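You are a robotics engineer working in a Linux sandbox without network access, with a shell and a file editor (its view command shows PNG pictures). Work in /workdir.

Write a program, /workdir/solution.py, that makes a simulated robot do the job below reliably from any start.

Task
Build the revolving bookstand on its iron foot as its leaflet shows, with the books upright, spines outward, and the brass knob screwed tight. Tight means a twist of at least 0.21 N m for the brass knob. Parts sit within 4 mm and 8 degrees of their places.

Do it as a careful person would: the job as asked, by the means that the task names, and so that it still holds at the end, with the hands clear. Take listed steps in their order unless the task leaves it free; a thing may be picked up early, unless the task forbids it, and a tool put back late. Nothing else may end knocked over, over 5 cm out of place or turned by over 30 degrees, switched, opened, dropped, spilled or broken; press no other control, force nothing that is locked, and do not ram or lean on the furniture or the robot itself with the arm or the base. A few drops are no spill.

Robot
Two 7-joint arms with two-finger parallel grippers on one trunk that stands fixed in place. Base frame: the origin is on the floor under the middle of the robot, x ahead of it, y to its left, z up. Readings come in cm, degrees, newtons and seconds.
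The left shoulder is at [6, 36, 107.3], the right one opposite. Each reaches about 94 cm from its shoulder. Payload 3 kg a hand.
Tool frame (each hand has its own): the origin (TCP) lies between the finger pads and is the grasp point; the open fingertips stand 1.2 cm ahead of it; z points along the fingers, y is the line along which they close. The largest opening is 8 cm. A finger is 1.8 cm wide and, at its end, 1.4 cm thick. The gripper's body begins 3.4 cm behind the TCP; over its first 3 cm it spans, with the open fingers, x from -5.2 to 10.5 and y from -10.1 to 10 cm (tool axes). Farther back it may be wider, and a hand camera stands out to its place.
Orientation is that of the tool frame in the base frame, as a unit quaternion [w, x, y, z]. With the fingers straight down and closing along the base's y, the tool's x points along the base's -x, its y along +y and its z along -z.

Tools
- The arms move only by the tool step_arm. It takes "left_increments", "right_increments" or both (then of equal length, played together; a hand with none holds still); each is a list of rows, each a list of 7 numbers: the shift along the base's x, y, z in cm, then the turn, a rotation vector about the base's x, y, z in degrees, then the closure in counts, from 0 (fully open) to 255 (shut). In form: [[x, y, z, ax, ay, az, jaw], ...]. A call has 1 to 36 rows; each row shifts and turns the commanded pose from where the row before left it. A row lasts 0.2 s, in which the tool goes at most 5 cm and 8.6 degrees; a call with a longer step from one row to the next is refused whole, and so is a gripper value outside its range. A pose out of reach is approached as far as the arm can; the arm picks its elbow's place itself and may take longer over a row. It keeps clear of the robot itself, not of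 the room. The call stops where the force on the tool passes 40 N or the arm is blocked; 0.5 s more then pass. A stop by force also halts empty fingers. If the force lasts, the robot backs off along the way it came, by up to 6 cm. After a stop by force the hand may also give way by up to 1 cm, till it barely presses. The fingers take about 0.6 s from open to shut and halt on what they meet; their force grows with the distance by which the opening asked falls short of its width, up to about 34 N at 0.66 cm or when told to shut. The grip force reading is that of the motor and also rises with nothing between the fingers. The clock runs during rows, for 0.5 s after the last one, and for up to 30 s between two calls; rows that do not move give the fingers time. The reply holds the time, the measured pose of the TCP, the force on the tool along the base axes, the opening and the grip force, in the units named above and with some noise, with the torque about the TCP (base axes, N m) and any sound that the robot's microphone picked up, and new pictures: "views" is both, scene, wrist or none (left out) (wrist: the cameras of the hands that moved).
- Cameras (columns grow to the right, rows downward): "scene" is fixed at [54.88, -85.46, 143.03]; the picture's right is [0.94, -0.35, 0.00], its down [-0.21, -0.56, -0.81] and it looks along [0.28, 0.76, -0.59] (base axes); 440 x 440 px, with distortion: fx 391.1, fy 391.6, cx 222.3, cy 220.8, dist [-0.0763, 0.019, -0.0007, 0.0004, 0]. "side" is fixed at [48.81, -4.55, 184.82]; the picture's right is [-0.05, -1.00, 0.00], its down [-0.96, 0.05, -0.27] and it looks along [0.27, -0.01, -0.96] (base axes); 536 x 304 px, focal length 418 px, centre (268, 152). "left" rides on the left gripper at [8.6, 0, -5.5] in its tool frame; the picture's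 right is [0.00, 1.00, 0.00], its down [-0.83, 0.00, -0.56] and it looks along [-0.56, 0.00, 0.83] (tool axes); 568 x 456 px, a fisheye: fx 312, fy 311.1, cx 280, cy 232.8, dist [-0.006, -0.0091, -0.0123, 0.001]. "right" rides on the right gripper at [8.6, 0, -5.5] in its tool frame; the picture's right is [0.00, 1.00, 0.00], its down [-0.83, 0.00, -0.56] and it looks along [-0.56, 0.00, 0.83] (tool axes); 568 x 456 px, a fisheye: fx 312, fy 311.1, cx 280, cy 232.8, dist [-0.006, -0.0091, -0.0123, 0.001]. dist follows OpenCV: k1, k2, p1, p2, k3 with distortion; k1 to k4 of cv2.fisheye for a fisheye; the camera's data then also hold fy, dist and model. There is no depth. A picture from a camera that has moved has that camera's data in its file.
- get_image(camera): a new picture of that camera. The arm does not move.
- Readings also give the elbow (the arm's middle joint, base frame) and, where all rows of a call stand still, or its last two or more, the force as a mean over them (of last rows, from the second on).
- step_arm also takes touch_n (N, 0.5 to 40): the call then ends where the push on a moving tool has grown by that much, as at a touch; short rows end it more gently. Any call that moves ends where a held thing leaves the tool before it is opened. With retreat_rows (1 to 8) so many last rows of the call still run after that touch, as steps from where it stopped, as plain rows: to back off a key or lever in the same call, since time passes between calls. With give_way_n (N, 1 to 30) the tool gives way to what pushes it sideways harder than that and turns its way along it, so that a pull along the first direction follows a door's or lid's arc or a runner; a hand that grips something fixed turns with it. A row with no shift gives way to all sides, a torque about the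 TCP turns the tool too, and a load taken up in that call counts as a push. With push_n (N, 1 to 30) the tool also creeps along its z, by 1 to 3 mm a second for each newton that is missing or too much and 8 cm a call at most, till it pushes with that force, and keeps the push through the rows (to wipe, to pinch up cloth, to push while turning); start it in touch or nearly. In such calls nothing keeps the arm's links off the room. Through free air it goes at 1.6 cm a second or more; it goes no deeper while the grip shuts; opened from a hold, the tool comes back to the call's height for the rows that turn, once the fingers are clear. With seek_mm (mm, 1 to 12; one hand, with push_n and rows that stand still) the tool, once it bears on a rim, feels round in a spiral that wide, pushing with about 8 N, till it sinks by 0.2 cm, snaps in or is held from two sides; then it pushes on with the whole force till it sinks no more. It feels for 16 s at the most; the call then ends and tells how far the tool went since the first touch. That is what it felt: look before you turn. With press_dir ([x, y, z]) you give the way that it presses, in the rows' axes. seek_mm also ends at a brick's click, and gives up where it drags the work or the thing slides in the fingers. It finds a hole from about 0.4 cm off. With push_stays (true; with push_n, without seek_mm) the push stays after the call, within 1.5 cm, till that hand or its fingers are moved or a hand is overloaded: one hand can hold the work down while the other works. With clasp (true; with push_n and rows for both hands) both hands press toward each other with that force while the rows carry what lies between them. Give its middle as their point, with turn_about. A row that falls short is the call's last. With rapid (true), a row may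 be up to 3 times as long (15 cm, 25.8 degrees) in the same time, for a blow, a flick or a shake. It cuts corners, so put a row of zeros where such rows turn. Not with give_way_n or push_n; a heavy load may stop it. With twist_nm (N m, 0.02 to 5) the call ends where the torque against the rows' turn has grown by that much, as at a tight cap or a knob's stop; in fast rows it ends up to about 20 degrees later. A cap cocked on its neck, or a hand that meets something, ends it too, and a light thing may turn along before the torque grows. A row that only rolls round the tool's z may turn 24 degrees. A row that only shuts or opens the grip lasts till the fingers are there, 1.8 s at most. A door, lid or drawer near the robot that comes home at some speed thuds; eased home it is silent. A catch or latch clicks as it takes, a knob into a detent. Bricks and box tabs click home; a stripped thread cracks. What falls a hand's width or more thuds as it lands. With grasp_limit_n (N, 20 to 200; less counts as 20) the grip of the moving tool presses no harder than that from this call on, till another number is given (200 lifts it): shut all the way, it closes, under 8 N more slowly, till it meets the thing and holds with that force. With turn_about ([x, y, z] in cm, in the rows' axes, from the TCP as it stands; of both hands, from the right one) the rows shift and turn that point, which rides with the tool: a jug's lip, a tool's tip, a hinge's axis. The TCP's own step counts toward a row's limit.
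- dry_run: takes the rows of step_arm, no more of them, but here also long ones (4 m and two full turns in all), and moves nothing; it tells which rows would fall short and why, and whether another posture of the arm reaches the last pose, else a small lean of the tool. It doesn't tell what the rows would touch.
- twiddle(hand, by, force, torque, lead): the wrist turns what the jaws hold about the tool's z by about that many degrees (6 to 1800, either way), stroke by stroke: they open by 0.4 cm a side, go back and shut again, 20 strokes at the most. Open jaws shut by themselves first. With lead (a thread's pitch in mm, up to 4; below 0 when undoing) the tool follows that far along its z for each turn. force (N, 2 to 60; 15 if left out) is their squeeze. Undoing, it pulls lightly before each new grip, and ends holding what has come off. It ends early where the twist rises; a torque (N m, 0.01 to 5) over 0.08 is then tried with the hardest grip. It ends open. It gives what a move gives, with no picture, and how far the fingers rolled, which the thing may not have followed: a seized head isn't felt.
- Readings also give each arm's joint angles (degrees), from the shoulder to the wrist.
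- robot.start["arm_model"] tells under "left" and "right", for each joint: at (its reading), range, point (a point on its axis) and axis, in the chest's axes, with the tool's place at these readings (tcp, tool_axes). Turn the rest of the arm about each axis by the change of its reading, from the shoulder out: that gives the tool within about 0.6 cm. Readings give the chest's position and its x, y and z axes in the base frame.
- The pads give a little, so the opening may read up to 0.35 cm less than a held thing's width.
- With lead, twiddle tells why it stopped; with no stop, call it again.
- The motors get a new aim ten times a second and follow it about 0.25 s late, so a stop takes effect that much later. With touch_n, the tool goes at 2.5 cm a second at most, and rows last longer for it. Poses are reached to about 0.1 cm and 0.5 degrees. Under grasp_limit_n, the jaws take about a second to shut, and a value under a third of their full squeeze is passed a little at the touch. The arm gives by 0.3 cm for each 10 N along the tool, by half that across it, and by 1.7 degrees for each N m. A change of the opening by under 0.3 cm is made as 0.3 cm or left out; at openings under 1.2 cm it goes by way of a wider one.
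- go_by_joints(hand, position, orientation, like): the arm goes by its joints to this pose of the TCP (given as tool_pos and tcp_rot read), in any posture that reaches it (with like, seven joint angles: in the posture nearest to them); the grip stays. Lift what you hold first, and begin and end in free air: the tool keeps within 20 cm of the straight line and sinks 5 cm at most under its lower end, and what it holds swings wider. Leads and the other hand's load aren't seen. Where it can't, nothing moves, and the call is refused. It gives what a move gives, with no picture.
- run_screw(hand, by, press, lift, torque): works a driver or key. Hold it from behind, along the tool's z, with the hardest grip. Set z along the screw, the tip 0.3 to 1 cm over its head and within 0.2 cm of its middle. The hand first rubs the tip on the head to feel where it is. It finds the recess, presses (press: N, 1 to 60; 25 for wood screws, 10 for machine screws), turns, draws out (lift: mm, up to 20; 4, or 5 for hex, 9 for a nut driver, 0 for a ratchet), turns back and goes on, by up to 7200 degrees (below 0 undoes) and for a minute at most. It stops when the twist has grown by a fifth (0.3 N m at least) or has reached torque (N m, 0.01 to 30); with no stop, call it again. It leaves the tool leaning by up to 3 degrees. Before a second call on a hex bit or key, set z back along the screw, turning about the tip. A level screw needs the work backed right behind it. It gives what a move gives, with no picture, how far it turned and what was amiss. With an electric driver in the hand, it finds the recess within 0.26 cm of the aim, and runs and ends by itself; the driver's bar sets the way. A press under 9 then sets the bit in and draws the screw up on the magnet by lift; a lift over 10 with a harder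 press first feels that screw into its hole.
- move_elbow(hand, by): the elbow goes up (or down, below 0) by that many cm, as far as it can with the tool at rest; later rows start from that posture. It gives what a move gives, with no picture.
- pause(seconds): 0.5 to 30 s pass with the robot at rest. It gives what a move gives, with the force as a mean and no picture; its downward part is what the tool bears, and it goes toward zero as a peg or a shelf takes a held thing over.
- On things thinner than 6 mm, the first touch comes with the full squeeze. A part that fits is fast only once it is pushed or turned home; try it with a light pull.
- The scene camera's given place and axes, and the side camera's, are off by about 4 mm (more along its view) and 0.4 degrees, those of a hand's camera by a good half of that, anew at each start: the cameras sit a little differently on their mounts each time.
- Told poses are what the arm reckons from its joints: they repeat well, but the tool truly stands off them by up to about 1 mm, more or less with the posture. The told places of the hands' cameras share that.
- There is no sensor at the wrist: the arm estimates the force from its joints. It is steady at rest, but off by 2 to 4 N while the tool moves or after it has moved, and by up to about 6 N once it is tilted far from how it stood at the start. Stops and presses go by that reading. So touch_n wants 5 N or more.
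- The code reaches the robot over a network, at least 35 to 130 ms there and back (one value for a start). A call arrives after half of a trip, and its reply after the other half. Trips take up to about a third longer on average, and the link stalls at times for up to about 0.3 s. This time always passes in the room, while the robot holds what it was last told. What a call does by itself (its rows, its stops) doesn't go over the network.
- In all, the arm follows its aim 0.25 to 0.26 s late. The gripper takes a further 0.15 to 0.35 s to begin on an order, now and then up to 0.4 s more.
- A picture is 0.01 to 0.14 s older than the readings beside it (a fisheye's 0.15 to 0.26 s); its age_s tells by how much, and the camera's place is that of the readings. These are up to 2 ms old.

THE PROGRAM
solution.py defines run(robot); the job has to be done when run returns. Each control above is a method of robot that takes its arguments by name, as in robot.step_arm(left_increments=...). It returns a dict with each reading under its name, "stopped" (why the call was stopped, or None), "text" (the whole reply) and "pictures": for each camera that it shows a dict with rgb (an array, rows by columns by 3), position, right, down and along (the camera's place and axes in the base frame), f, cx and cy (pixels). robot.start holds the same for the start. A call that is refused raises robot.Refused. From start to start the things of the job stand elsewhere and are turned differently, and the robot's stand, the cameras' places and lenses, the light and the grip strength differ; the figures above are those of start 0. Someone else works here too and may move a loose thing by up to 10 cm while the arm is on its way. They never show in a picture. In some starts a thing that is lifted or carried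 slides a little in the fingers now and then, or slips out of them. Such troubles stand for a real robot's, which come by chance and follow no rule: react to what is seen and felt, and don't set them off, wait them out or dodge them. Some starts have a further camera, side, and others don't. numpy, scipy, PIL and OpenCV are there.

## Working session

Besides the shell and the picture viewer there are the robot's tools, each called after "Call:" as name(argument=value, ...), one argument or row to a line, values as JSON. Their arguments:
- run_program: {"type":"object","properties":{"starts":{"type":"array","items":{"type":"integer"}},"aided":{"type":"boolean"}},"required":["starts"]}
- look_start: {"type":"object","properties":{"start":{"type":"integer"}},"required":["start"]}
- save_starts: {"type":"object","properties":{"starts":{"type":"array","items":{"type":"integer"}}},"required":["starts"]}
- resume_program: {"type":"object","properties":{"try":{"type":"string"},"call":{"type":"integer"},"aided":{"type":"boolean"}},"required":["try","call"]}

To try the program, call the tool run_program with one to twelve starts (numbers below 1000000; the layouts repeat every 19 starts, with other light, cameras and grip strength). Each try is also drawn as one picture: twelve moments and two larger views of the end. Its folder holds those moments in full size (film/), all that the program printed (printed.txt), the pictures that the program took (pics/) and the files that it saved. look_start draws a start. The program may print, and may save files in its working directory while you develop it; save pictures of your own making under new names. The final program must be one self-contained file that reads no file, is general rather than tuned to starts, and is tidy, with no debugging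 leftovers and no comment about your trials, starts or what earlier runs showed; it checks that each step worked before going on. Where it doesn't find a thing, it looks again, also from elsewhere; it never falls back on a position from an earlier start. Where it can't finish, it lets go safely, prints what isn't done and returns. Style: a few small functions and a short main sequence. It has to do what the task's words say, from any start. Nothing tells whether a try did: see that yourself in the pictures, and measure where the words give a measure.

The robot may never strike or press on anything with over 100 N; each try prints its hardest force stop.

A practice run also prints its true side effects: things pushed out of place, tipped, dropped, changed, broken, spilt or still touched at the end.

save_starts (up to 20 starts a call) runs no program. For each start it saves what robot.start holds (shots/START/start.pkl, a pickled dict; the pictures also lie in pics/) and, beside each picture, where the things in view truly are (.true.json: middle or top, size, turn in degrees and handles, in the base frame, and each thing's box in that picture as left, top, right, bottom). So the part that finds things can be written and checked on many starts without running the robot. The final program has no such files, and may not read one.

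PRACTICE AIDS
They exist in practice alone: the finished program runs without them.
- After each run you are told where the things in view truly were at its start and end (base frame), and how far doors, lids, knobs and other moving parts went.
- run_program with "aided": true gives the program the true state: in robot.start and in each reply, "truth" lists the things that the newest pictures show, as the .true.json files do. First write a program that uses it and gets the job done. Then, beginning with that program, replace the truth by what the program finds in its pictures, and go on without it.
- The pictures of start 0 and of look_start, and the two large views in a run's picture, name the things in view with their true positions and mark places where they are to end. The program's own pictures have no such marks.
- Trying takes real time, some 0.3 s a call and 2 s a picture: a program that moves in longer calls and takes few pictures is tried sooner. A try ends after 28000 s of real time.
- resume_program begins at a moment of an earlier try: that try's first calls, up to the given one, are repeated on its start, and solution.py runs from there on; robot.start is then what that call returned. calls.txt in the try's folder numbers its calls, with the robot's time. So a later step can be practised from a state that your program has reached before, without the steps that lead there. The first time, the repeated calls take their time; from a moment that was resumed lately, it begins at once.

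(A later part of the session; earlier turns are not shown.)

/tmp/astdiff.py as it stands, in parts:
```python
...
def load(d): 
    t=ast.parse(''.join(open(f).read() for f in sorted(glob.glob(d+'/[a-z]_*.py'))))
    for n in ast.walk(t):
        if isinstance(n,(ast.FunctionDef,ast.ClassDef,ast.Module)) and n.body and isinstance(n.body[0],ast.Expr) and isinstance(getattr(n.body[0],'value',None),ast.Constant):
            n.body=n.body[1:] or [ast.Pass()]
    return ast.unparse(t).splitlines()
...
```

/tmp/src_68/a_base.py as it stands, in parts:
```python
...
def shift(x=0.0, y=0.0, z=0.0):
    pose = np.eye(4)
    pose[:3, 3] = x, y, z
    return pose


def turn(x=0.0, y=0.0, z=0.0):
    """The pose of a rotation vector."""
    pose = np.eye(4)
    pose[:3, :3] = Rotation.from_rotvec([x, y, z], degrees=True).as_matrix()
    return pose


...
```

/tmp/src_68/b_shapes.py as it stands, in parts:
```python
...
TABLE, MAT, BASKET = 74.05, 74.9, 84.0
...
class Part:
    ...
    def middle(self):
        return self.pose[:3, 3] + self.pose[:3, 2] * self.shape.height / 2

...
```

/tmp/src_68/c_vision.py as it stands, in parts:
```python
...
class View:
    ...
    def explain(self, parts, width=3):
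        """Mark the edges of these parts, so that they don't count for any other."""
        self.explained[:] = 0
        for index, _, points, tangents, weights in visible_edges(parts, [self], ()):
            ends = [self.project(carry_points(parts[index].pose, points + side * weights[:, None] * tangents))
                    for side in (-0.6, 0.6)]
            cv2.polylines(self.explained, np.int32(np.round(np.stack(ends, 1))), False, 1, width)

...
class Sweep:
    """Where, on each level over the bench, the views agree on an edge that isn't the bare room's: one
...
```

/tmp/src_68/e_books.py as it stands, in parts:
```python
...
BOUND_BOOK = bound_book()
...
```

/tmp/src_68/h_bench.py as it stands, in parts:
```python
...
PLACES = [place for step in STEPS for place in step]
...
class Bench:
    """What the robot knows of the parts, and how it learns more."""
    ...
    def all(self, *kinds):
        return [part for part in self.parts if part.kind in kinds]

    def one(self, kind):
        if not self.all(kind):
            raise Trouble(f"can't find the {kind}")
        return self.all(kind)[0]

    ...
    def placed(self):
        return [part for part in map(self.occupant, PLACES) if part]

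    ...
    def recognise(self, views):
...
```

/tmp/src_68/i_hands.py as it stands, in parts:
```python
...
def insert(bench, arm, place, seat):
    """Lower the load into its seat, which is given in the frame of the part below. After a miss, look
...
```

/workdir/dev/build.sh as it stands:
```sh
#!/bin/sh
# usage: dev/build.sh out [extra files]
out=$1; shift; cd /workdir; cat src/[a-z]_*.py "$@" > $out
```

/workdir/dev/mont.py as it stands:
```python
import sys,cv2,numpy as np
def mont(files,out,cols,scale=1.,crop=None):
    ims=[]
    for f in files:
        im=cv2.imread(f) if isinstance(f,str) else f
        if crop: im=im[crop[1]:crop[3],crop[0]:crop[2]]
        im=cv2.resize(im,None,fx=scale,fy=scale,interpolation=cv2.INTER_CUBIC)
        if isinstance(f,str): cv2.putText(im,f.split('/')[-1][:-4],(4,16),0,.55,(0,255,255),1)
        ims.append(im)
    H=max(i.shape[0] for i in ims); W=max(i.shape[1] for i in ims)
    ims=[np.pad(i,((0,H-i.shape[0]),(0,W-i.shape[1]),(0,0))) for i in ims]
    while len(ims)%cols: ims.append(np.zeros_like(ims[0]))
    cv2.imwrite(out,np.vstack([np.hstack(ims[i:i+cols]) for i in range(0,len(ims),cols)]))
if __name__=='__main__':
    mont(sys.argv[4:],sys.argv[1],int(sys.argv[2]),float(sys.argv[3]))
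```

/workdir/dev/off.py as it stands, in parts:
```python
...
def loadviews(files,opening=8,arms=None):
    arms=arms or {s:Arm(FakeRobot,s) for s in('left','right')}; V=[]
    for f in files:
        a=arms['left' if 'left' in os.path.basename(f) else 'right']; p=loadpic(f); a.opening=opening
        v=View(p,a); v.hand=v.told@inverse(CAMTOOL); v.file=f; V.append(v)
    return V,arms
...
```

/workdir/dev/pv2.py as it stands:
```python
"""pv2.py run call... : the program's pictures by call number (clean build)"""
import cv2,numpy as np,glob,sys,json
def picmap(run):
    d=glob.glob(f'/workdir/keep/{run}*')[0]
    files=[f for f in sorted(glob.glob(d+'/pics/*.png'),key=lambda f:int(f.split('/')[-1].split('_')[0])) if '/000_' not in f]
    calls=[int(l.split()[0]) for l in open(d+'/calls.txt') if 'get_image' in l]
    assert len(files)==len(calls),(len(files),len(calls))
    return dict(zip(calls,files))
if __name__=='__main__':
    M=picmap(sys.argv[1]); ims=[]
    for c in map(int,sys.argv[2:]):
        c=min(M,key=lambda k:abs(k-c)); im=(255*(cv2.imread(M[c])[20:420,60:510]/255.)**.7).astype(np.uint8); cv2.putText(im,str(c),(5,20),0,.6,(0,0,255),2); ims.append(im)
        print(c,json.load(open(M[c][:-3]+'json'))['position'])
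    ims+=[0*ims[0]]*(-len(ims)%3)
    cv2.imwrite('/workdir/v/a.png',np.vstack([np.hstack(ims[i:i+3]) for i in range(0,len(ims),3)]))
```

View /workdir/v/a.png

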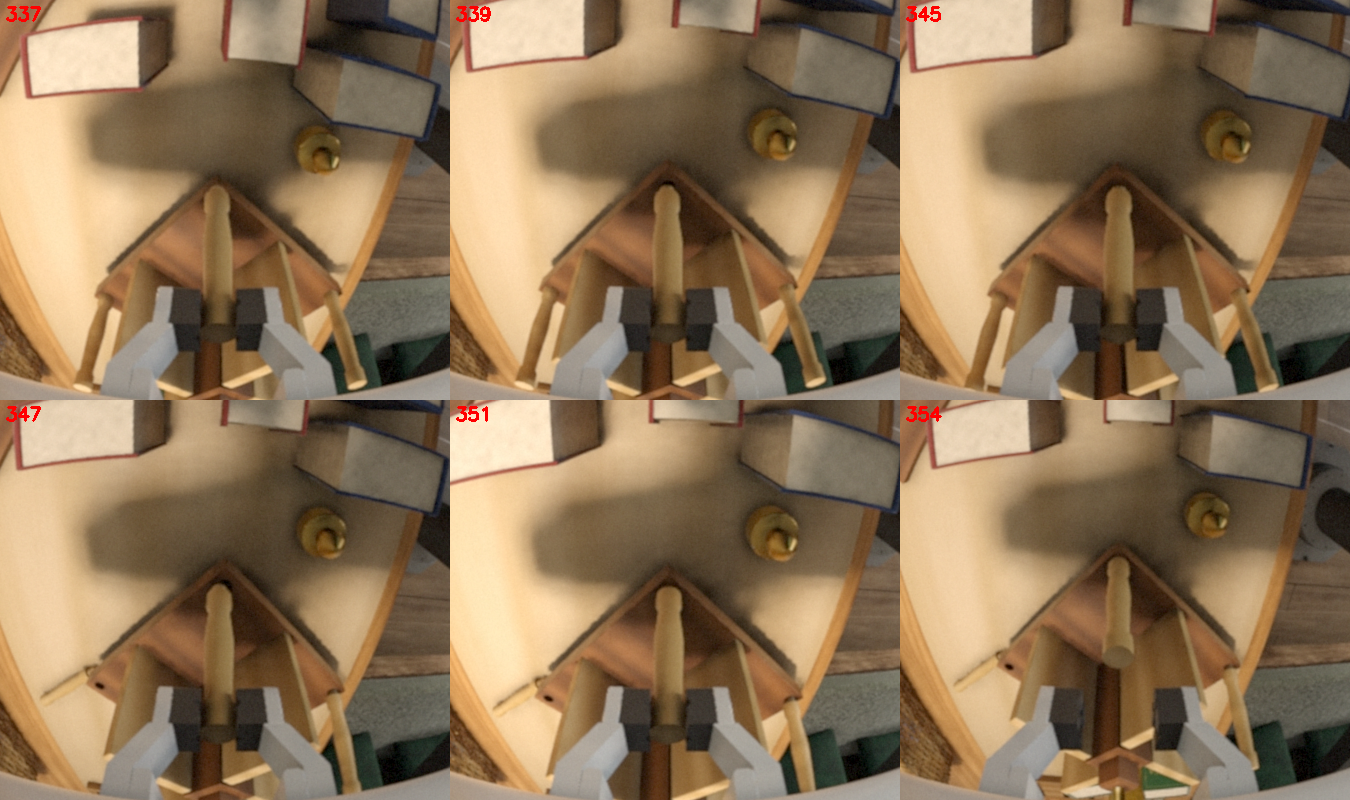

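```bash
cd /workdir; cat src/g_plan.py; cat dev/rec.py; cat dev/rall.sh; sed -n 80,140p dev/kin.py
```

```text
# ---------------------------------------------------------------- planning

# A way to hold a part: the point between the pads, whether they close along its x rather than its y, its
# width there, the hand's leans relative to it, what speaks against it, and whether it serves to put the part
# in its place. The fingers may also come down at a slant to the part, which swings about the pivot as they shut.
Hold = collections.namedtuple("Hold", "point crosswise width leans cost final slants pivot", defaults=(False, (0,), 0))
SLIGHT, ANY = range(-30, 31, 15), range(-180, 180, 15)
HOLDS = {
    "foot": [Hold((0, 0, 3.7), False, 1.2, SLIGHT, 0, True)],
    "shelf": [Hold((0, 0, 11.55), False, 1.76, SLIGHT, 0, True), Hold((0, 0, 8.5), False, 3, ANY, 3)],
    "top": [Hold((0, 0, 2.4), False, 4, SLIGHT, 0, True)],
    "knob": [Hold((0, 0, 1.35), False, 3, [0], 0, True), Hold((0, 0, 1.1), False, 3, ANY, 1)],
    "divider": [Hold((0, 0, 9.4), False, 0.8, SLIGHT, 0, True, (0, -6.5, 6.5))]
    + [Hold((x, 0, z), not x, 0.8 if x else 5.6, ANY, 1) for x in (0, 2.2) for z in (4.75, 8.6)],
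    "post": [Hold((0, 0, 9), False, 1.2, ANY, 0, True)]
    + [Hold((0, 0, z), False, 1.2, ANY, (12 - z) / 4, z > 7, (0, -22, 22, -45, 45), z) for z in (7.8, 6.4, 4.8, 2)],
    "book": [Hold((2.45, 0, 7), False, 3, [0], 0, True), Hold((0, 0, 6.4), False, 3, SLIGHT, 0.5)]
    + [Hold((x, 0, z), not x, 3 if x else 5.5, ANY, 1) for x in (-1.7, 0, 1.7) for z in (1.1, 3.8, 6.5)],
}
GAP, TIPS, LIFT, BACKED = 1.3, 0.6, 2.1, shift(z=-3.5)
Grasps = collections.namedtuple("Grasps", "poses widths approaches spreads costs final")
Goal = collections.namedtuple("Goal", "poses entry relief costs place barred", defaults=(0, None, ()))
Plan = collections.namedtuple("Plan", "cost part arm grasp width approach spread pose goal")
Drag = collections.namedtuple("Drag", "part arm touch poses")


@functools.cache
def hand_cloud(opening):
    boxes = hand_boxes(opening)
    spacings = [0.9, 1, 0.9, 2, 2] + [0.6] * 6
    return np.float32(np.vstack([box_points(*box, spacing) for box, spacing in zip(boxes, spacings)]))


@functools.cache
def grasps_of(kind):
    """The hand's poses in the part's frame."""
    shape, found = SHAPES[kind], []
    for hold in HOLDS[kind]:
        yaws = (0, 180) if kind == "book" or hold.point[0] > 0 else (0,)
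        for yaw, lean, slant in itertools.product(yaws, hold.leans, hold.slants):
            grasp = hand_pose(*hold.point, yaw + 90 * hold.crosswise, lean)
            approach = shift(z=hold.pivot) @ turn(x=slant) @ shift(z=-hold.pivot) @ grasp
            spread = round(hold.width + 2 * abs(approach[1, 3]) + abs(slant) / 14, 1)
            if not inside(carry_points(inverse(grasp), shape.sparse), hand_boxes(hold.width + GAP)[:5], 0.3).any():
                found.append((grasp, hold.width, approach, spread, hold.cost + spread - hold.width, hold.final))
    return Grasps(*map(np.array, zip(*found)))


@functools.lru_cache(100)
def heights_of(shape, pose):
    """The height of the bench with this one shape on it."""
    points = carry_points(np.reshape(pose, (4, 4)), shape.cloud)
    heights = np.float32(np.where(GRID[..., 0] > TABLE_BACK, BASKET, TABLE))
    np.maximum.at(heights, cells_of(points), np.float32(points[:, 2]))
    return heights


def disc(radius):
    return cv2.getStructuringElement(cv2.MORPH_ELLIPSE, (2 * round(radius / CELL) + 1,) * 2)


class Relief:
    """The height of the bench and of all that is on it, widened by a margin."""

    def __init__(self, parts, margin):
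        parts = [*parts, Part("table", np.eye(4))]
        heights = np.max([heights_of(part.shape, tuple(part.pose.flat)) for part in parts], 0)
        self.widened = functools.cache(lambda extra: cv2.dilate(heights, disc(margin + extra)))
        self.heights = self.widened(0)

    def clearance(self, poses, cloud, extra=0):
        gaps, heights = [np.zeros(0)], self.widened(extra)
        for first in range(0, len(poses), 100):
            points = carry_points(np.float32(poses[first:first + 100]), cloud)
            gaps.append((points[..., 2] - heights[cells_of(points)]).min(1))
        return np.concatenate(gaps)

    def under_wrist(self, arm, hands):
        points = arm.wrist_points(hands)
        return (points[..., 2] - self.widened(3.5)[cells_of(points)]).min(-1)


def lifts(hands, width, relief):
    """How far the hands, open round a part of that width, have to be raised to clear the relief."""
    return np.maximum(0.13 - relief.clearance(hands, hand_cloud(width + GAP)), 0)


def rate(arms, goal, grasps, wanted):
    """For each arm, pose of the goal and wanted grasp, how awkward that is (inf: impossible)."""
    hands = goal.poses[:, None] @ grasps.poses
    lean, skew = 180 - tilt_of(hands), np.abs(hands[..., 2, 1])
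    costs = grasps.costs + lean / 15 + 8 * skew
    fine = (lean < 62) & (skew < np.where(np.isclose(grasps.approaches[:, 2, 1], 0), 0.55, 0.15)) & wanted
    if goal.place:
        fine &= grasps.final
    if goal.entry[:2].any():
        outward = unit(hands[..., :2, 0]) @ unit(goal.entry[:2])
        fine, costs = fine & (outward > 0.3), costs + 3 * (1 - outward)
    reached = np.array([fine & (arm not in goal.barred) for arm in arms])
    for arm, these in zip(arms, reached):
        for before, after in ((np.eye(4), np.eye(4)), (np.eye(4), BACKED), (shift(*goal.entry), np.eye(4))):
            these[these] = arm.reaches(before @ hands[these] @ after)
        these[these] = goal.relief.under_wrist(arm, hands[these]) > 0
    for width in set(grasps.widths):
        these = reached.any(0) & (grasps.widths == width)
        lift = lifts(hands[these], width, goal.relief)
        reserve = 0.05 if goal.place else np.abs(hands[these][:, 2, :3]) @ (0.9, 0, 1.22) - 0.2
        costs[these] += np.where(lift <= reserve, 1.5 * lift, np.inf)
        these &= np.isfinite(costs)
        costs[these] += 3 * (goal.relief.clearance(hands[these], hand_cloud(width + GAP)[::4], 1) < -3)
        if goal.entry[:2].any():
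            room = goal.relief.clearance(shift(*goal.entry) @ hands[these], hand_cloud(width))
            costs[these] += np.where(room > 0.5, 0, np.inf)
    costs = np.where(reached, costs, np.inf)
    for arm, its_costs, these in zip(arms, costs, np.isfinite(costs)):
        its_costs[these] += arm.strain(hands[these])
    return costs


def options(arms, kind, goal, grasps, wanted=True):
    """Rates the goal's poses with each of the part's symmetries. Returns the best costs and their symmetries."""
    poses = goal.poses[:, None] @ symmetries(kind)
    costs = rate(arms, goal._replace(poses=poses.reshape(-1, 4, 4)), grasps, wanted)
    costs = costs.reshape(len(arms), *poses.shape[:2], len(grasps.poses))
    return costs.min(2) + np.reshape(goal.costs, (-1, 1)), costs.argmin(2)


def ways_to_take(arms, kind, poses, relief, wanted=True):
    grasps = grasps_of(kind)
    approaches = grasps._replace(poses=grasps.approaches, widths=grasps.spreads)
    return options(arms, kind, Goal(poses, UP, relief), approaches, wanted)


def plan_move(arms, part, relief, goals, stations, luck):
    """The first hop of the cheapest way to bring the part to one of the goals, if need be by
    putting it down at stations and taking it anew. luck varies the choice."""
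    grasps = grasps_of(part.kind)
    taking, first_variants = ways_to_take(arms, part.kind, part.pose[None], relief)
    wanted = np.isfinite(taking).any((0, 1))
    targets = [(goal, pose) for goal in goals + stations for pose in goal.poses]
    count = sum(len(goal.poses) for goal in goals)
    if not wanted.any() or not count:
        return None
    wanted |= bool(stations) & (grasps.spreads == grasps.widths)
    rated = [options(arms, part.kind, goal, grasps, wanted) for goal in goals + stations]
    leaving, variants = map(np.hstack, zip(*rated))
    costs = leaving.copy()
    costs[:, count:] = np.inf
    for _ in range(3):
        onward = (leaving[:, count:] + costs.min(1, keepdims=True)).min((0, 2), keepdims=True)
        costs[:, count:] = leaving[:, count:] + onward + 10
    costs += taking + luck(taking.shape) + luck((len(targets), 1))
    if not np.isfinite(costs).any():
        return None
    arm, target, grasp = np.unravel_index(costs.argmin(), costs.shape)
    (goal, pose), turns = targets[target], symmetries(part.kind)
    part.pose = part.pose @ turns[first_variants[arm, 0, grasp]]
    pose = pose @ turns[variants[arm, target, grasp]]
    return Plan(costs.min(), part, arms[arm], *(column[grasp] for column in grasps[:4]), pose, goal)


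def touches(part, relief):
    """Poses of the shut hand with its tips on top of the part and all else clear; central and upright ones first."""
    own, middle = Relief([part], CELL), part.middle()
    inner = np.maximum(np.abs(part.shape.inner) - (0.8, 0.8, 0), 0) * np.sign(part.shape.inner)
    spots = carry_points(part.pose, inner)[:, :2]
    spots = spots[np.unique(np.round((spots - middle[:2]) / 1.3), axis=0, return_index=True)[1]]
    hands = np.array([hand_pose(0, 0, 0, yaw, lean) for yaw in range(0, 360, 15)
                      for lean in (0, -10, 10, -20, 20, -30, 30, -45, 45)])
    hands[:, :3, 3] = -1.22 * hands[:, :3, 2] + 0.9 * np.sign(hands[:, 2:3, 0].round(2)) * hands[:, :3, 0]
    hands = np.vstack([shift(*spot, own.heights[cells_of(spot)]) @ hands for spot in spots])
    hands = hands[relief.clearance(hands, hand_cloud(TIPS)) > 0.3]
    hands = hands[own.clearance(hands, hand_cloud(TIPS)) > -0.25]
    return hands[np.argsort(length(hands[:, :2, 3] - middle[:2]) - tilt_of(hands) / 20)]


def ways_out(arms, part, relief, floor, luck):
    """Paths that take the part, clear of the floor's relief, to where it is easier to take; the best first."""
    ways = [sign * unit(part.pose[:2, 2]) for sign in (1, -1)] if part.kind == "post" else ROUND[::2]
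    yaws = (0, -45, 45) if part.shape.period else (0,)
    moves = [(way * span, yaw) for way in ways for span in (3, 6, 9, 13) for yaw in yaws]
    centred, shares = shift(*-part.middle()) @ part.pose, np.linspace(0, 1, 11)
    paths = np.array([[shift(*part.middle()) @ shift(*share * move) @ turn(z=share ** 2 * yaw) @ centred
                       for share in shares] for move, yaw in moves])
    gaps = floor.clearance(paths.reshape(-1, 4, 4), part.shape.sparse).reshape(len(paths), -1)
    ends = np.r_[part.pose[None], paths[:, -1]]
    middles = (ends @ shift(z=part.shape.height / 2))[:, :3, 3]
    clear = (gaps[:, 1:].min(1) > min(gaps[0, 0], 0) - 0.1) & (gaps[:, 4:].min(1) > -0.2)
    free = np.r_[True, clear & (middles[1:, 0] > min(61, middles[0, 0]))]
    room = CELL * ndimage.distance_transform_edt(relief.heights < MAT + 4)[cells_of(middles)]
    worth = 0.2 * np.minimum(room, 11) - 0.3 * np.maximum(middles[:, 0] - 78, 0) - 0.06 * length(middles - middles[0])
    worth[~free] = -np.inf
    costs = ways_to_take(arms, part.kind, ends[free], relief)[0]
    in_the_open = relief.clearance(ends[free], part.shape.sparse) > -0.2
    worth[free] += np.log1p(200 * np.exp(-costs / 2).sum((0, 2))) * in_the_open
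    worth = worth[1:] - worth[0] + 0.2 * luck(len(paths))
    return paths[np.argsort(-worth)[:np.sum(worth > 0.2)]]


def plan_drag(arms, part, relief, paths, luck):
    """A way to slide the part along one of the paths, under the fingertips."""
    hands = touches(part, relief)
    for path in paths:
        for arm in sorted(arms, key=lambda arm: -arm.sign * part.middle()[1]):
            fine = inverse(part.pose) @ hands
            for pose in path[::-1]:
                fine = fine[arm.reaches(pose @ fine) & (relief.under_wrist(arm, pose @ fine) > 0)]
                fine = fine[relief.clearance(pose @ fine, hand_cloud(TIPS)) > 0.3]
            if len(fine):
                return Drag(part, arm, fine[min(int(luck(1)[0]), len(fine) - 1)], inverse(part.pose) @ path)
    return None


def heights_over(arm, poses, cloud, relief):
    """A path's heights: one hump that clears the relief, with ramps to either side."""
    gaps = np.minimum(relief.clearance(poses, cloud), relief.under_wrist(arm, poses))
    needs = ndimage.maximum_filter1d(poses[:, 2, 3] - gaps + LIFT, 5, mode="nearest")
    needs[[0, -1]] = np.maximum(needs, poses[:, 2, 3])[[0, -1]]
    hump = np.minimum(np.maximum.accumulate(needs), np.maximum.accumulate(needs[::-1])[::-1])
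    return (hump - 2 * np.abs(np.subtract(*np.indices((len(hump),) * 2)))).max(1)


def risk_of(middles):
    """How bad a fall anywhere along this path would be: the worse the higher, and the nearer the table's edge."""
    x, _, z = middles.T
    return np.sum((z - z.min() + 3) * (0.04 + 0.4 * np.exp((55 - x) / 3.5))) + 0.2 * z.max()


def plan_route(arm, end, relief):
    """Poses that take the hand and its load from above where they are to above end."""
    start, cloud = arm.aim, hand_cloud(round(arm.opening, 1))
    straight = arm.between(start, end, 1)
    middle, routes = straight[(len(straight) - 1) // 2], []
    vias = [hand_pose(*middle[:3, 3], yaw_of(middle @ FINGERS_DOWN) + more) for more in (0, -30, 30)]
    if arm.load:
        cloud = np.float32(np.r_[cloud, carry_points(arm.hold, arm.load.shape.sparse)])
        vias += [shift(*(start - end)[:2, 3] * share + (x, y)) @ middle
                 for share in (-0.3, 0, 0.3) for x in range(-12, 13, 4) for y in (-8, 0, 8)]
    for path in [[start, end]] + [[start, via, end] for via in vias]:
        legs = [arm.between(one, other, 1.2) for one, other in zip(path, path[1:])]
        poses = arm.drawn_in(np.vstack([start[None], *legs]))
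        heights = heights_over(arm, poses, cloud, relief)
        poses[:, 2, 3] = heights if arm.load else np.maximum(heights, poses[:, 2, 3])
        cost = 0.1 * len(poses) + 0.5 * len(path) + 10 * np.sqrt(np.sum(~arm.reaches(poses, -0.5)))
        if arm.load:
            cost += risk_of((poses @ inverse(arm.pose) @ shift(*arm.load.middle()))[:, :3, 3])
        routes.append((cost, poses))
    poses = arm.drawn_in(min(routes, key=lambda route: route[0])[1])
    return poses[0], np.r_[poses[2:-1:2 if arm.load else 3], poses[-1:]]
"""python3 rec.py [-v] tag (all|half0|half1|fails:tag|n:i ...) [kind=..] : recovery from sampled drops"""
import kin,phys,io
from kin import *
from dv import picture,tile
IMS=[]
A=[a for a in sys.argv[1:] if a[0]!='-']; tag=A[0]; kinds=[a[5:] for a in A if a.startswith('kind=')]
D={(n,i):o for n in range(38,57) for i,o in enumerate(pickle.load(open(f'drops/{n}.pkl','rb')))}
if os.path.exists('drops/real.pkl'): D.update({(0,i):o for i,o in enumerate(pickle.load(open('drops/real.pkl','rb')))})
keys=list(D)
for a in A[1:]:
    if a.startswith('fails:'): F={k for f in glob.glob(f'drops/res_{a[6:]}*.pkl') for k,r in pickle.load(open(f,'rb')).items() if r['out']!='ok' or r['hits']}; keys=[k for k in keys if k in F]
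    elif a.startswith('half'): keys=keys[int(a[4])::2]
named=[tuple(map(int,a.split(':'))) for a in A[1:] if a[0].isdigit()]
keys=[k for k in named or keys if not kinds or D[k]['parts'][D[k]['k']][0] in kinds]
def state(b,q):
    t=tilt_of(q.pose); z=q.cloud()[:,2].min()
    s='up' if t<4 else 'flat' if (abs(t-90)<4 and (q.shape.period==0 or np.abs(q.pose[2,:2]).max()>.997)) else 'lean'
    near=b.occupant(PLACES[0]) and np.abs(carry_points(inverse(b.one('shelf').pose),q.cloud())[:,:2]).max(1).min()<12
    return ('off' if z<73 else s+('-high' if z>MAT+1.5 else ''))+('-near' if near else '')
_check=KinRobot.check; _travel=Bench.travel; _kfollow=G['follow']; RES={}
class Finished(Exception): pass
def travel(self,arm,end,alone=True):
    if self.robot.watch: return _travel(self,arm,end,alone)
    arm.aim=arm.pose=self.robot.pose[arm.side]=end
    if arm.load: arm.load.pose=end@arm.hold
def home(b):
    for a in b.arms: a.aim=a.pose=b.robot.pose[a.side]=hand_pose(48,48*a.sign,105)
def follow(b,plan):
    b.robot.watch=plan.part is b.fallen; home(b)
    try: _kfollow(b,plan)
    finally:
        if plan.part is b.fallen: LOG[-1]='*'+LOG[-1]
        elif plan.goal.place: LOG[-1]='.'
        b.robot.watch=False; home(b)
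    if plan.part is b.fallen and plan.goal.place: raise Finished
_drag=G['drag']
def drag(b,plan):
    b.robot.watch=True; home(b); q=plan.part; before=q.middle(); b.robot.dragging=q; lean=state(b,q)[:4]
    LOG.append('%s%s:drag%.0f%s'%('*'*(q is b.fallen),q.kind[:3],length((plan.poses[-1]@shift(z=q.shape.height/2))[:3,3]-UP*q.shape.height/2),'(lean)'*(lean=='lean')))
    try: _drag(b,plan)
    finally: b.robot.dragging=None; b.robot.watch=False; home(b)
    if lean=='lean' or b.relief([q],0).clearance(q.pose[None],q.shape.sparse)>.1: q.pose=phys.settle(q,[p for p in b.parts if p is not q])
    MOVES.append((before,q.middle()))
G['drag']=drag
G['follow']=follow; Bench.travel=travel
KinRobot.check=lambda s,side: s.watch and _check(s,side)
def survey(self):
    self.surveyed=True
    if buf.getvalue().count('\n')>0: raise SystemError(buf.getvalue()[:30])
Bench.survey=survey
for key in keys:
    o=D[key]; R=KinRobot(o['n']); R.watch=False; LOG.clear(); MOVES.clear(); t0=time.time(); S={}
    def init(self,robot):
        kin._init(self,robot); robot.bench=self; home(self)
        for kind,pose,colour,mis in o['parts']:
            p=Part(kind,pose); p.colour,p.misfits,p.support=colour,mis,.7; self.parts.append(p)
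        self.fallen=self.parts[o['k']]; S['state']=state(self,self.fallen)
        if named: S['c']=self.fallen.twin(); IMS.append(picture(self,self.fallen,'%d:%d'%key+' (%.0f,%.0f,%.0f)'%tuple(self.fallen.middle()),o['held']))
        if 'off' in S['state']: raise SystemError('off')
        if self.fallen in self.placed() or S['state']=='up': raise Finished
    Bench.__init__=init; buf=io.StringIO()
    try:
        with contextlib.redirect_stdout(sys.stdout if VERB else buf): G['run'](R)
        out='ok' if 'Done.' in buf.getvalue() else 'FAIL '+buf.getvalue().split('\n')[0][:40]
    except Finished: out='ok'
    except SystemError as e: out='FAIL %s'%e
    RES[key]=r=dict(kind=R.bench.fallen.kind,state=S['state'],out=out,log=' '.join(LOG).replace('. ','.'),hits=[(k[0].split('>')[0],*k[2:],v) for k,v in R.hits.items()],cpu=time.time()-t0)
    if named:
        pickle.dump(dict(n=o['n'],k=R.bench.parts.index(R.bench.fallen),parts=[(p.kind,p.pose,p.colour,p.misfits) for p in R.bench.parts]),open('/tmp/end_%d:%d.pkl'%key,'wb'))
        print('%d:%d'%key,r['kind'],r['state'],r['out'][:20],r['log'],*r['hits'],'%.0fs'%r['cpu'])
        if '-e' in sys.argv: IMS[-1]=picture(R.bench,R.bench.fallen,'%d:%d end'%key+' (%.0f,%.0f,%.0f)'%tuple(R.bench.fallen.middle()),shift(*S['c'].middle()))
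        cv2.imwrite('/workdir/v/a.png',tile(IMS,5))
    else: pickle.dump(RES,open(f'drops/res_{tag}.pkl','wb'))
#!/bin/sh
# rall.sh tag [selectors]
cd /workdir/dev; t=$1; shift; rm -f drops/res_$t?.pkl; export OMP_NUM_THREADS=1
(timeout ${T:-570} python3 rec.py ${t}0 "$@" half0 & timeout ${T:-570} python3 rec.py ${t}1 "$@" half1; wait) 2>&1 | tail -4; python3 recs.py $t -h | cut -c1-700
    if not plan.goal.place: MOVES.append((plan.part.pose[:3,3],plan.pose[:3,3]))
    LOG.append('%s%s:%s%s'%(plan.arm.side[0].upper(),plan.part.kind[:3],'ok' if plan.goal.place else 'aside','(%d)'%round(180-tilt_of(h)) if tilt_of(h)<178 else ''))
    if VERB: print(LOG[-1],'cost %.1f'%plan.cost,plan.part.pose[:3,3],'->',plan.pose[:3,3],'t=%.0f'%bench.robot.t,flush=True)
    if len(LOG)>60 or (len(LOG)>4 and len(set(LOG[-4:]))==1 and 'aside' in LOG[-1]): raise SystemError('loop')
    return _follow(bench,plan)
G['follow']=follow
_drag0=G['drag']
def drag0(b,plan):
    if 'rec.py' not in sys.argv[0]: LOG.append('DRAG')
    b.robot.dragging=plan.part; _drag0(b,plan); b.robot.dragging=None
G['drag']=drag0
def draw(b,name):
    im=np.full((50*9,105*9,3),255,np.uint8); px=lambda P:np.int32(np.c_[(45-P[:,1])*9,(100-P[:,0])*9])
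    col={'red':(0,0,255),'blue':(255,0,0),'green':(0,160,0),'yellow':(0,190,220)}
    ps=[p for p in b.parts if p.kind!='table']
    if b.occupant(PLACES[0]):
        op=[p for p in BOOK_PLACES if not b.occupant(p)]; ms=room_for(b.one('shelf').pose,op)[1:]
        for m,p in zip(ms,op): m.colour=p.colour
        ps+=ms
    for p in ps:
        h=cv2.convexHull(px(p.cloud()))
        if p.kind=='book': cv2.fillConvexPoly(im,h,col[p.colour]); cv2.circle(im,tuple(px(carry_points(p.pose,np.array([[2.7,0,4]])))[0].tolist()),4,(0,0,0),-1)
        else: cv2.polylines(im,[h],True,col.get(p.colour,(0,0,0)))
    for a in b.arms: cv2.circle(im,tuple(px(a.shoulder[None])[0].tolist()),int(79*9),(170,170,170))
    for a,c in MOVES: cv2.arrowedLine(im,*[tuple(q) for q in px(np.array([a,c])).tolist()],(200,0,200),1,tipLength=.05)
    cv2.imwrite(f'/workdir/v/k{name}.png',im)
MOVES=[]
def go(n,edit=None):
    MOVES.clear()
    LOG.clear(); install(n,edit); R=KinRobot(n); t0=time.time()
    try: G['run'](R)
    except SystemError as e: print('LOOP')
    except Exception: traceback.print_exc()
    print(n,'cpu %.0f sim %.0f carried %.0f calls %d pics %d site'%(time.time()-t0,R.t,R.carried,R.calls,R.pics),R.bench.one('foot').pose[:2,3],round(yaw_of(R.bench.one('shelf').pose)),' '.join(LOG) if '-l' in sys.argv else 'aside %s'%' '.join(l[:4]+str(sum('ok' in m for m in LOG[:i])) for i,l in enumerate(LOG) if 'aside' in l))
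    for k,v in R.hits.items(): print('    HIT',k,v)
    draw(R.bench,n); sys.stdout.flush(); return R
if __name__=='__main__':
    for n in [int(a) for a in sys.argv[1:] if a[0]!='-']: go(n)
```

```bash
cd /workdir; cat src/f_find.py; awk '$2>850' keep/069_start126/calls.txt | awk '{d=$2-t; t=$2; if (d>9) printf "%s:%d(+%d%s) ",$1,$2,d,substr($4,1,2)}' | fold -w 220
```

```text
# ---------------------------------------------------------------- finding the parts

COUNTS = {"shelf": 1, "top": 1, "foot": 1, "mat": 1, "table": 1, "divider rack": 1, "post rack": 1,
          "book": 8, "divider": 4, "post": 4, "knob": 1}
FIXTURES = ("table", "mat", "divider rack", "post rack")
SIDES = {"book": [turn(x=90), turn(y=90)], "divider": [turn(x=90), turn(y=90)], "post": [turn(x=90)],
         "knob": [turn(x=17), turn(x=28), turn(x=90), turn(x=103)], "shelf": [turn(x=115)], "top": [turn(x=180)]}
SURE, LIKELY, POSSIBLE = 0.48, 0.36, 0.28
BOOK_LEEWAY = (0.3, 6)
ASKEW = np.array([shift(out, side) @ turn(z=yaw) for out in (0, 0.4, 0.8)
                  for side, yaw in ((0, 0), (-0.4, 0), (0, -8), (-0.3, 8), (-0.7, 16))])


def headings(shape, side):
    """The side turned every way about the vertical that looks different."""
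    period = shape.period if abs(side[2, 2]) > 0.999 or shape.period == 180 else 360
    return spins(min(30 / shape.radius, 20), period or 1) @ side


def standing(kind):
    """Poses of a part that stands on the bench."""
    shape = SHAPES[kind]
    if kind in ("table", "mat"):
        return [shift(z=TABLE) @ turn(z=yaw) for yaw in np.arange(-5, 5, 0.7)]
    return [shift(z=floor) @ way for way in headings(shape, np.eye(4)) for floor in (MAT, TABLE)[:1 + (kind == "knob")]]


def lying(kind):
    """Poses of a part that lies flat, on the bench or on another part."""
    shape = SHAPES[kind]
    return [shape.resting(way, MAT + height) for side in [np.eye(4), *SIDES.get(kind, [])]
            for way in headings(shape, side) for height in (-0.85, 0, 1, 3.4, 7.6, 12.8)]


def leaning(kind):
    """Poses of a part at any slant, more closely spaced where it has an edge on the ground."""
    shape = SHAPES[kind]
    coarse = min(55 / shape.radius, 20)
    steepest = (45 if kind in ("shelf", "top", "foot") else 91) + 30 * (not shape.period)
    ways = [spins(step) @ turn(x=tilt) @ roll for step, rolls in ((coarse, 15), (coarse / 2, 90))
            for tilt in np.arange(step, steepest, step) for roll in spins(rolls, shape.period or 1)]
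    return [pose for way in ways for floor in (MAT, MAT + 3.4)
            for pose in way @ inverse(way[0]) @ shape.resting(way[0], floor)]


def still_seated(part, views, scene):
    """A part that was put in its place is taken to be there, unless the views clearly deny it: then it
    gets the pose that they show."""
    seated, loose, others = part.twin(), part.twin(), [other for other in scene if other is not part]
    fit([seated], views, others, LEANING)
    if part.kind == "book":
        refit(loose, part.pose @ ASKEW, views, others)
    else:
        refit(loose, [part.pose, part.pose @ shift(z=0.9)], views, others, LOOSE)
    part.support, leeway = max(seated.support, loose.support), BOOK_LEEWAY if part.kind == "book" else (0.6, 7)
    if loose.support > seated.support + (0.2 if part.kind == "post" else 0.11) and not loose.is_at(part.pose, *leeway):
        part.pose = loose.pose
        return False
    return part.support > POSSIBLE


class Search:
    """Makes out the parts in a set of views. Ghosts are finds that have proved wrong. The room is a
    sweep of earlier views, with all parts accounted for."""

    def __init__(self, views, ghosts=(), room=None, flat=False):
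        self.views, self.ghosts, self.room, self.flat = views, ghosts, room, flat
        self.found, self.candidates, self.relief = [], [], None

    def missing(self, kind):
        return COUNTS[kind] - sum(part.kind == kind for part in self.found)

    def settle(self, part, scene):
        """Fit a part as resting where it is put, unless it clearly tilts or lies at another height."""
        others = [other for other in scene if other is not part]
        fit([part], self.views, others)
        if not self.flat and part.kind not in FIXTURES and part.support > 0.12:
            loose = part.twin()
            fit([loose], self.views, others, LOOSE)
            if loose.support > part.support + 0.04:
                part.pose, part.support = loose.pose, loose.support
        part.support -= self.doubt(part, part not in scene)

    def doubt(self, part, new):
        """What speaks against a find: it has proved wrong, floats in the air, or is part of the room."""
        doubt = 0.12 * sum(ghost.kind == part.kind and part.is_at(ghost.pose, 1, 15) for ghost in self.ghosts)
        if self.room and new and part.support > 0.2:
            twin = part.twin()
            fit([twin], self.room.views, (), SEATED, reaches=(2, 2))
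            gap, (x, _, z) = self.relief.clearance(part.pose[None], part.shape.sparse)[0], part.cloud().T
            misplaced = gap > 0.6 or z.min() < TABLE - 0.5 or x.max() > TABLE_BACK + 1
            doubt += max(twin.support - 0.15, 0) + 0.3 * misplaced
        return doubt

    def refine(self, part):
        """Fit a part anew from poses that are swung about either of its ends; a post also end for end."""
        height = part.shape.height
        guesses = [part.pose @ end @ turn(*10 * way) @ inverse(end)
                   for end in (shift(), shift(z=height)) for way in ROUND[::4]]
        if part.kind == "post":
            guesses += [part.pose @ shift(z=height + along) @ turn(x=180) for along in (0, 0.45, 0.9)]
            guesses += [part.pose @ shift(z=along) for along in (-0.9, -0.45, 0.45)]
        for view in self.views:
            view.explain([other for other in self.found if other is not part])
        refit(part, [part.pose, *guesses], self.views, self.found, LOOSE, bias=0)
        return part

    def consider(self, candidates, scene, least):
        """Take the best candidates, as far as they are wanted and have room."""
        self.relief = Relief(self.found, 0.5)
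        for part in candidates:
            self.settle(part, scene)
        self.candidates = sorted(self.candidates + candidates, key=lambda part: -part.support)
        for part in self.candidates:
            if part.support > least and self.missing(part.kind) and not any(map(part.overlaps, self.found)):
                self.found.append(part)

    def seek(self, stances, kinds, least=SURE):
        sweep, known = None, None
        for kind in filter(self.missing, kinds):
            if known != len(self.found):
                sweep, known = Sweep(self.views, self.found, self.room), len(self.found)
            poses = sweep.proposals([Part(kind, np.eye(4))], stances(kind), 2 * self.missing(kind) + 12)
            self.consider([Part(kind, pose) for pose in poses], self.found, least)

    def make_do(self):
        """Improve the best of the weaker finds and take them, and make sure of those that tilt."""
        for kind in filter(self.missing, SIDES):
            weak = [part for part in self.candidates if part.kind == kind and not any(map(part.overlaps, self.found))]
            refined = [self.refine(Part(kind, part.pose)) for part in weak[:self.missing(kind) + 2]]
            self.consider(refined, self.found, SURE)
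        self.consider([], [], POSSIBLE)
        for part in self.found:
            if tilt_of(part.pose) > 6:
                self.refine(part)

    def seek_rack(self, kind):
        """Find a rack together with the parts in it."""
        rack = Part(kind, np.eye(4))
        for rack.pose in Sweep(self.views, self.found).proposals([rack, *rack_parts(rack)], standing(kind), 1):
            group = [rack, *rack_parts(rack)]
            self.consider(group, self.found + group, POSSIBLE)


def rack_parts(rack):
    """The parts as they would stand in a full rack."""
    kind, lift = ("divider", 0.2) if rack.kind == "divider rack" else ("post", 0.5)
    return [Part(kind, rack.pose @ shift(x, 0, lift) @ turn(z=90)) for x in RACK]


def calibrate(views):
    """Fit the cameras' mounts on the large parts that stand on the mat, and return those."""
    search = Search(views, flat=True)
    for kinds in (("shelf", "top", "foot"), ("book",)):
        search.seek(standing, kinds, POSSIBLE)
        for view in views:
            view.explain([])
        for _ in range(2):
            fit(search.found, views, reaches=(6, 5, 4, 3, 2, 2), calibrate=True)
    return search.found
460:851(+851st) 462:891(+37st) 485:973(+37st) 509:1064(+31st) 567:1207(+37st) 592:1292(+37st) 607:1358(+37st) 617:1406(+32st) 650:1501(+37st) 671:1574(+33st) 683:1628(+32st) 717:1726(+37st) 738:1799(+33st) 750:1853(+32st
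) 784:1944(+31st) 805:2013(+29st) 816:2065(+35st) 828:2118(+32st) 862:2217(+37st) 883:2290(+33st) 895:2343(+32st) 929:2427(+22st) 950:2499(+33st) 962:2553(+32st) 996:2635(+21st) 1019:2718(+37st) 1031:2776(+32st) 
```

```bash
cd /workdir/dev; cat > rep2.py <<'E'
"""helpers to replay surveys of a clean-build run"""
from off import *
from pv2 import picmap
def first_survey(run):
    M=picmap(run); B=Bench(FakeRobot); arms={a.side:a for a in B.arms}
    views=lambda a,b,o=8:loadviews([M[c] for c in M if a<=c<=b],o,arms)[0]
    V=views(0,sorted(M)[11]); f=f'/tmp/first_{run}.pkl'
    if os.path.exists(f):
        ps,ms=pickle.load(open(f,'rb'))
        for k,p,c,m in ps:
            q=Part(k,p); q.colour,q.misfits=c,m; B.parts.append(q)
            if c: q.shape=BOUND_BOOK
        for a,m in zip(B.arms,ms): a.mount=m
    else:
        B.recognise(V); pickle.dump(([(q.kind,q.pose,q.colour,q.misfits) for q in B.parts],[a.mount for a in B.arms]),open(f,'wb'))
    B.room=Sweep(V,B.parts)
    for v in V: v.explain(B.parts,7)
    return B,views,M
def show(B,*kinds):
    pl=B.placed()
    for q in B.all(*kinds): print('  ',q,q.middle(),'axis',q.pose[:3,2],'s%.2f'%q.support,'placed'*(q in pl))
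E
cat > /tmp/r1.py <<'E'
import sys; sys.path.insert(0,'/workdir/dev')
from rep2 import *
B,views,M=first_survey('069_start126')
site=shift(68.6,1.1,MAT+2)@turn(z=-135); B.one('shelf').pose=site; B.one('foot').pose=shift(z=-2)@site
used=[]
for p in PLACES[1:11]:
    q=next(q for q in B.all(p.kind) if q.colour==p.colour and q not in used); used.append(q); q.pose=site@p.pose
print([c for c in M if c>430][:90])
for a,b in((435,459),(435,484),(435,508),(965,994),(965,1018),(965,1030)):
    t=time.time(); print(a,b,B.recognise(views(a,b)),len(B.placed()),'%.0fs'%(time.time()-t)); show(B,'post')
    pickle.dump([(q.kind,q.pose,q.colour,q.misfits) for q in B.parts],open(f'/tmp/s126_{b}.pkl','wb'))
show(B,'book','knob','top','shelf')
E
OMP_NUM_THREADS=1 timeout 575 python3 /tmp/r1.py 2>&1 | head -60
```

```text
[435, 437, 439, 441, 443, 445, 449, 451, 453, 455, 457, 459, 465, 467, 470, 472, 477, 479, 482, 484, 490, 492, 494, 496, 500, 502, 504, 508, 515, 518, 520, 523, 525, 529, 532, 540, 542, 544, 546, 548, 550, 554, 556, 558, 560, 562, 564, 570, 572, 575, 577, 582, 585, 588, 591, 597, 600, 603, 606, 610, 612, 614, 616, 623, 625, 627, 629, 631, 633, 637, 639, 641, 643, 645, 647, 653, 655, 658, 660, 664, 666, 668, 670, 675, 677, 680, 682, 690, 692, 694]
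435 459 True 9 58s
   post [59.17  0.97 82.1 ] axis [0. 0. 1.] s0.31 placed
   post [68.65 -8.22 82.1 ] axis [0. 0. 1.] s0.61 placed
   post [75.16 -2.02 75.42] axis [-0.7  -0.72 -0.  ] s0.45 
   post [62.49 13.77 75.4 ] axis [-1.    0.08 -0.01] s0.44 
435 484 True 8 67s
   post [68.64 -8.23 82.1 ] axis [0. 0. 1.] s0.58 placed
   post [62.5  13.78 75.34] axis [-1.    0.08 -0.02] s0.42 
   post [75.35 -1.69 75.23] axis [-0.69 -0.73  0.04] s0.46 
   post [59.01  2.16 82.3 ] axis [-0.04  0.28  0.96] s0.62 
435 508 True 8 36s
   post [68.64 -8.21 82.1 ] axis [0. 0. 1.] s0.56 placed
   post [59.    2.19 82.28] axis [-0.04  0.29  0.96] s0.59 
   post [62.42 13.61 74.86] axis [-0.98  0.12  0.13] s0.45 
   post [75.26 -1.81 75.28] axis [-0.69 -0.72  0.03] s0.41 
965 994 True 9 19s
   post [67.99 -8.31 82.1 ] axis [0. 0. 1.] s0.62 placed
   post [75.76 -1.69 74.92] axis [-0.72 -0.68  0.13] s0.55 
   post [62.47 13.71 75.29] axis [-1.    0.07 -0.02] s0.42 
   post [77.79  0.45 82.04] axis [0. 0. 1.] s0.68 placed
965 1018 True 9 68s
   post [67.97 -8.31 82.1 ] axis [0. 0. 1.] s0.57 placed
   post [77.78  0.44 82.04] axis [0. 0. 1.] s0.61 placed
   post [62.5 13.7 75.3] axis [-1.    0.07 -0.02] s0.42 
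   post [75.73 -1.63 74.88] axis [-0.72 -0.68  0.12] s0.51 
965 1030 True 9 75s
   post [67.96 -8.3  82.1 ] axis [0. 0. 1.] s0.57 placed
   post [77.77  0.45 82.04] axis [0. 0. 1.] s0.62 placed
   post [62.5  13.73 75.36] axis [-1.    0.07 -0.03] s0.44 
   post [75.75 -1.68 74.9 ] axis [-0.73 -0.67  0.11] s0.48 
   shelf [68.5   1.02 83.58] axis [0. 0. 1.] s0.69 placed
   blue book [70.69 -2.99 82.1 ] axis [0. 0. 1.] s0.49 placed
   blue book [68.29 -5.12 82.1 ] axis [0. 0. 1.] s0.51 placed
   green book [71.77 17.44 78.56] axis [-0. -0.  1.] s0.70 
   green book [62.72 17.86 78.58] axis [ 0. -0.  1.] s0.70 
   red book [59.1  -7.25 77.63] axis [-0.71 -0.7  -0.  ] s0.70 
   yellow book [63.6  32.38 78.58] axis [-0.  0.  1.] s0.69 
   yellow book [66.42 25.14 78.53] axis [-0. -0.  1.] s0.66 
   red book [ 67.89 -19.76  78.68] axis [-0.  0.  1.] s0.63 
   top [ 86.37 -25.04  75.94] axis [ 0. -0.  1.] s0.62 
   knob [ 62.49 -11.09  76.67] axis [0. 0. 1.] s0.55 
```

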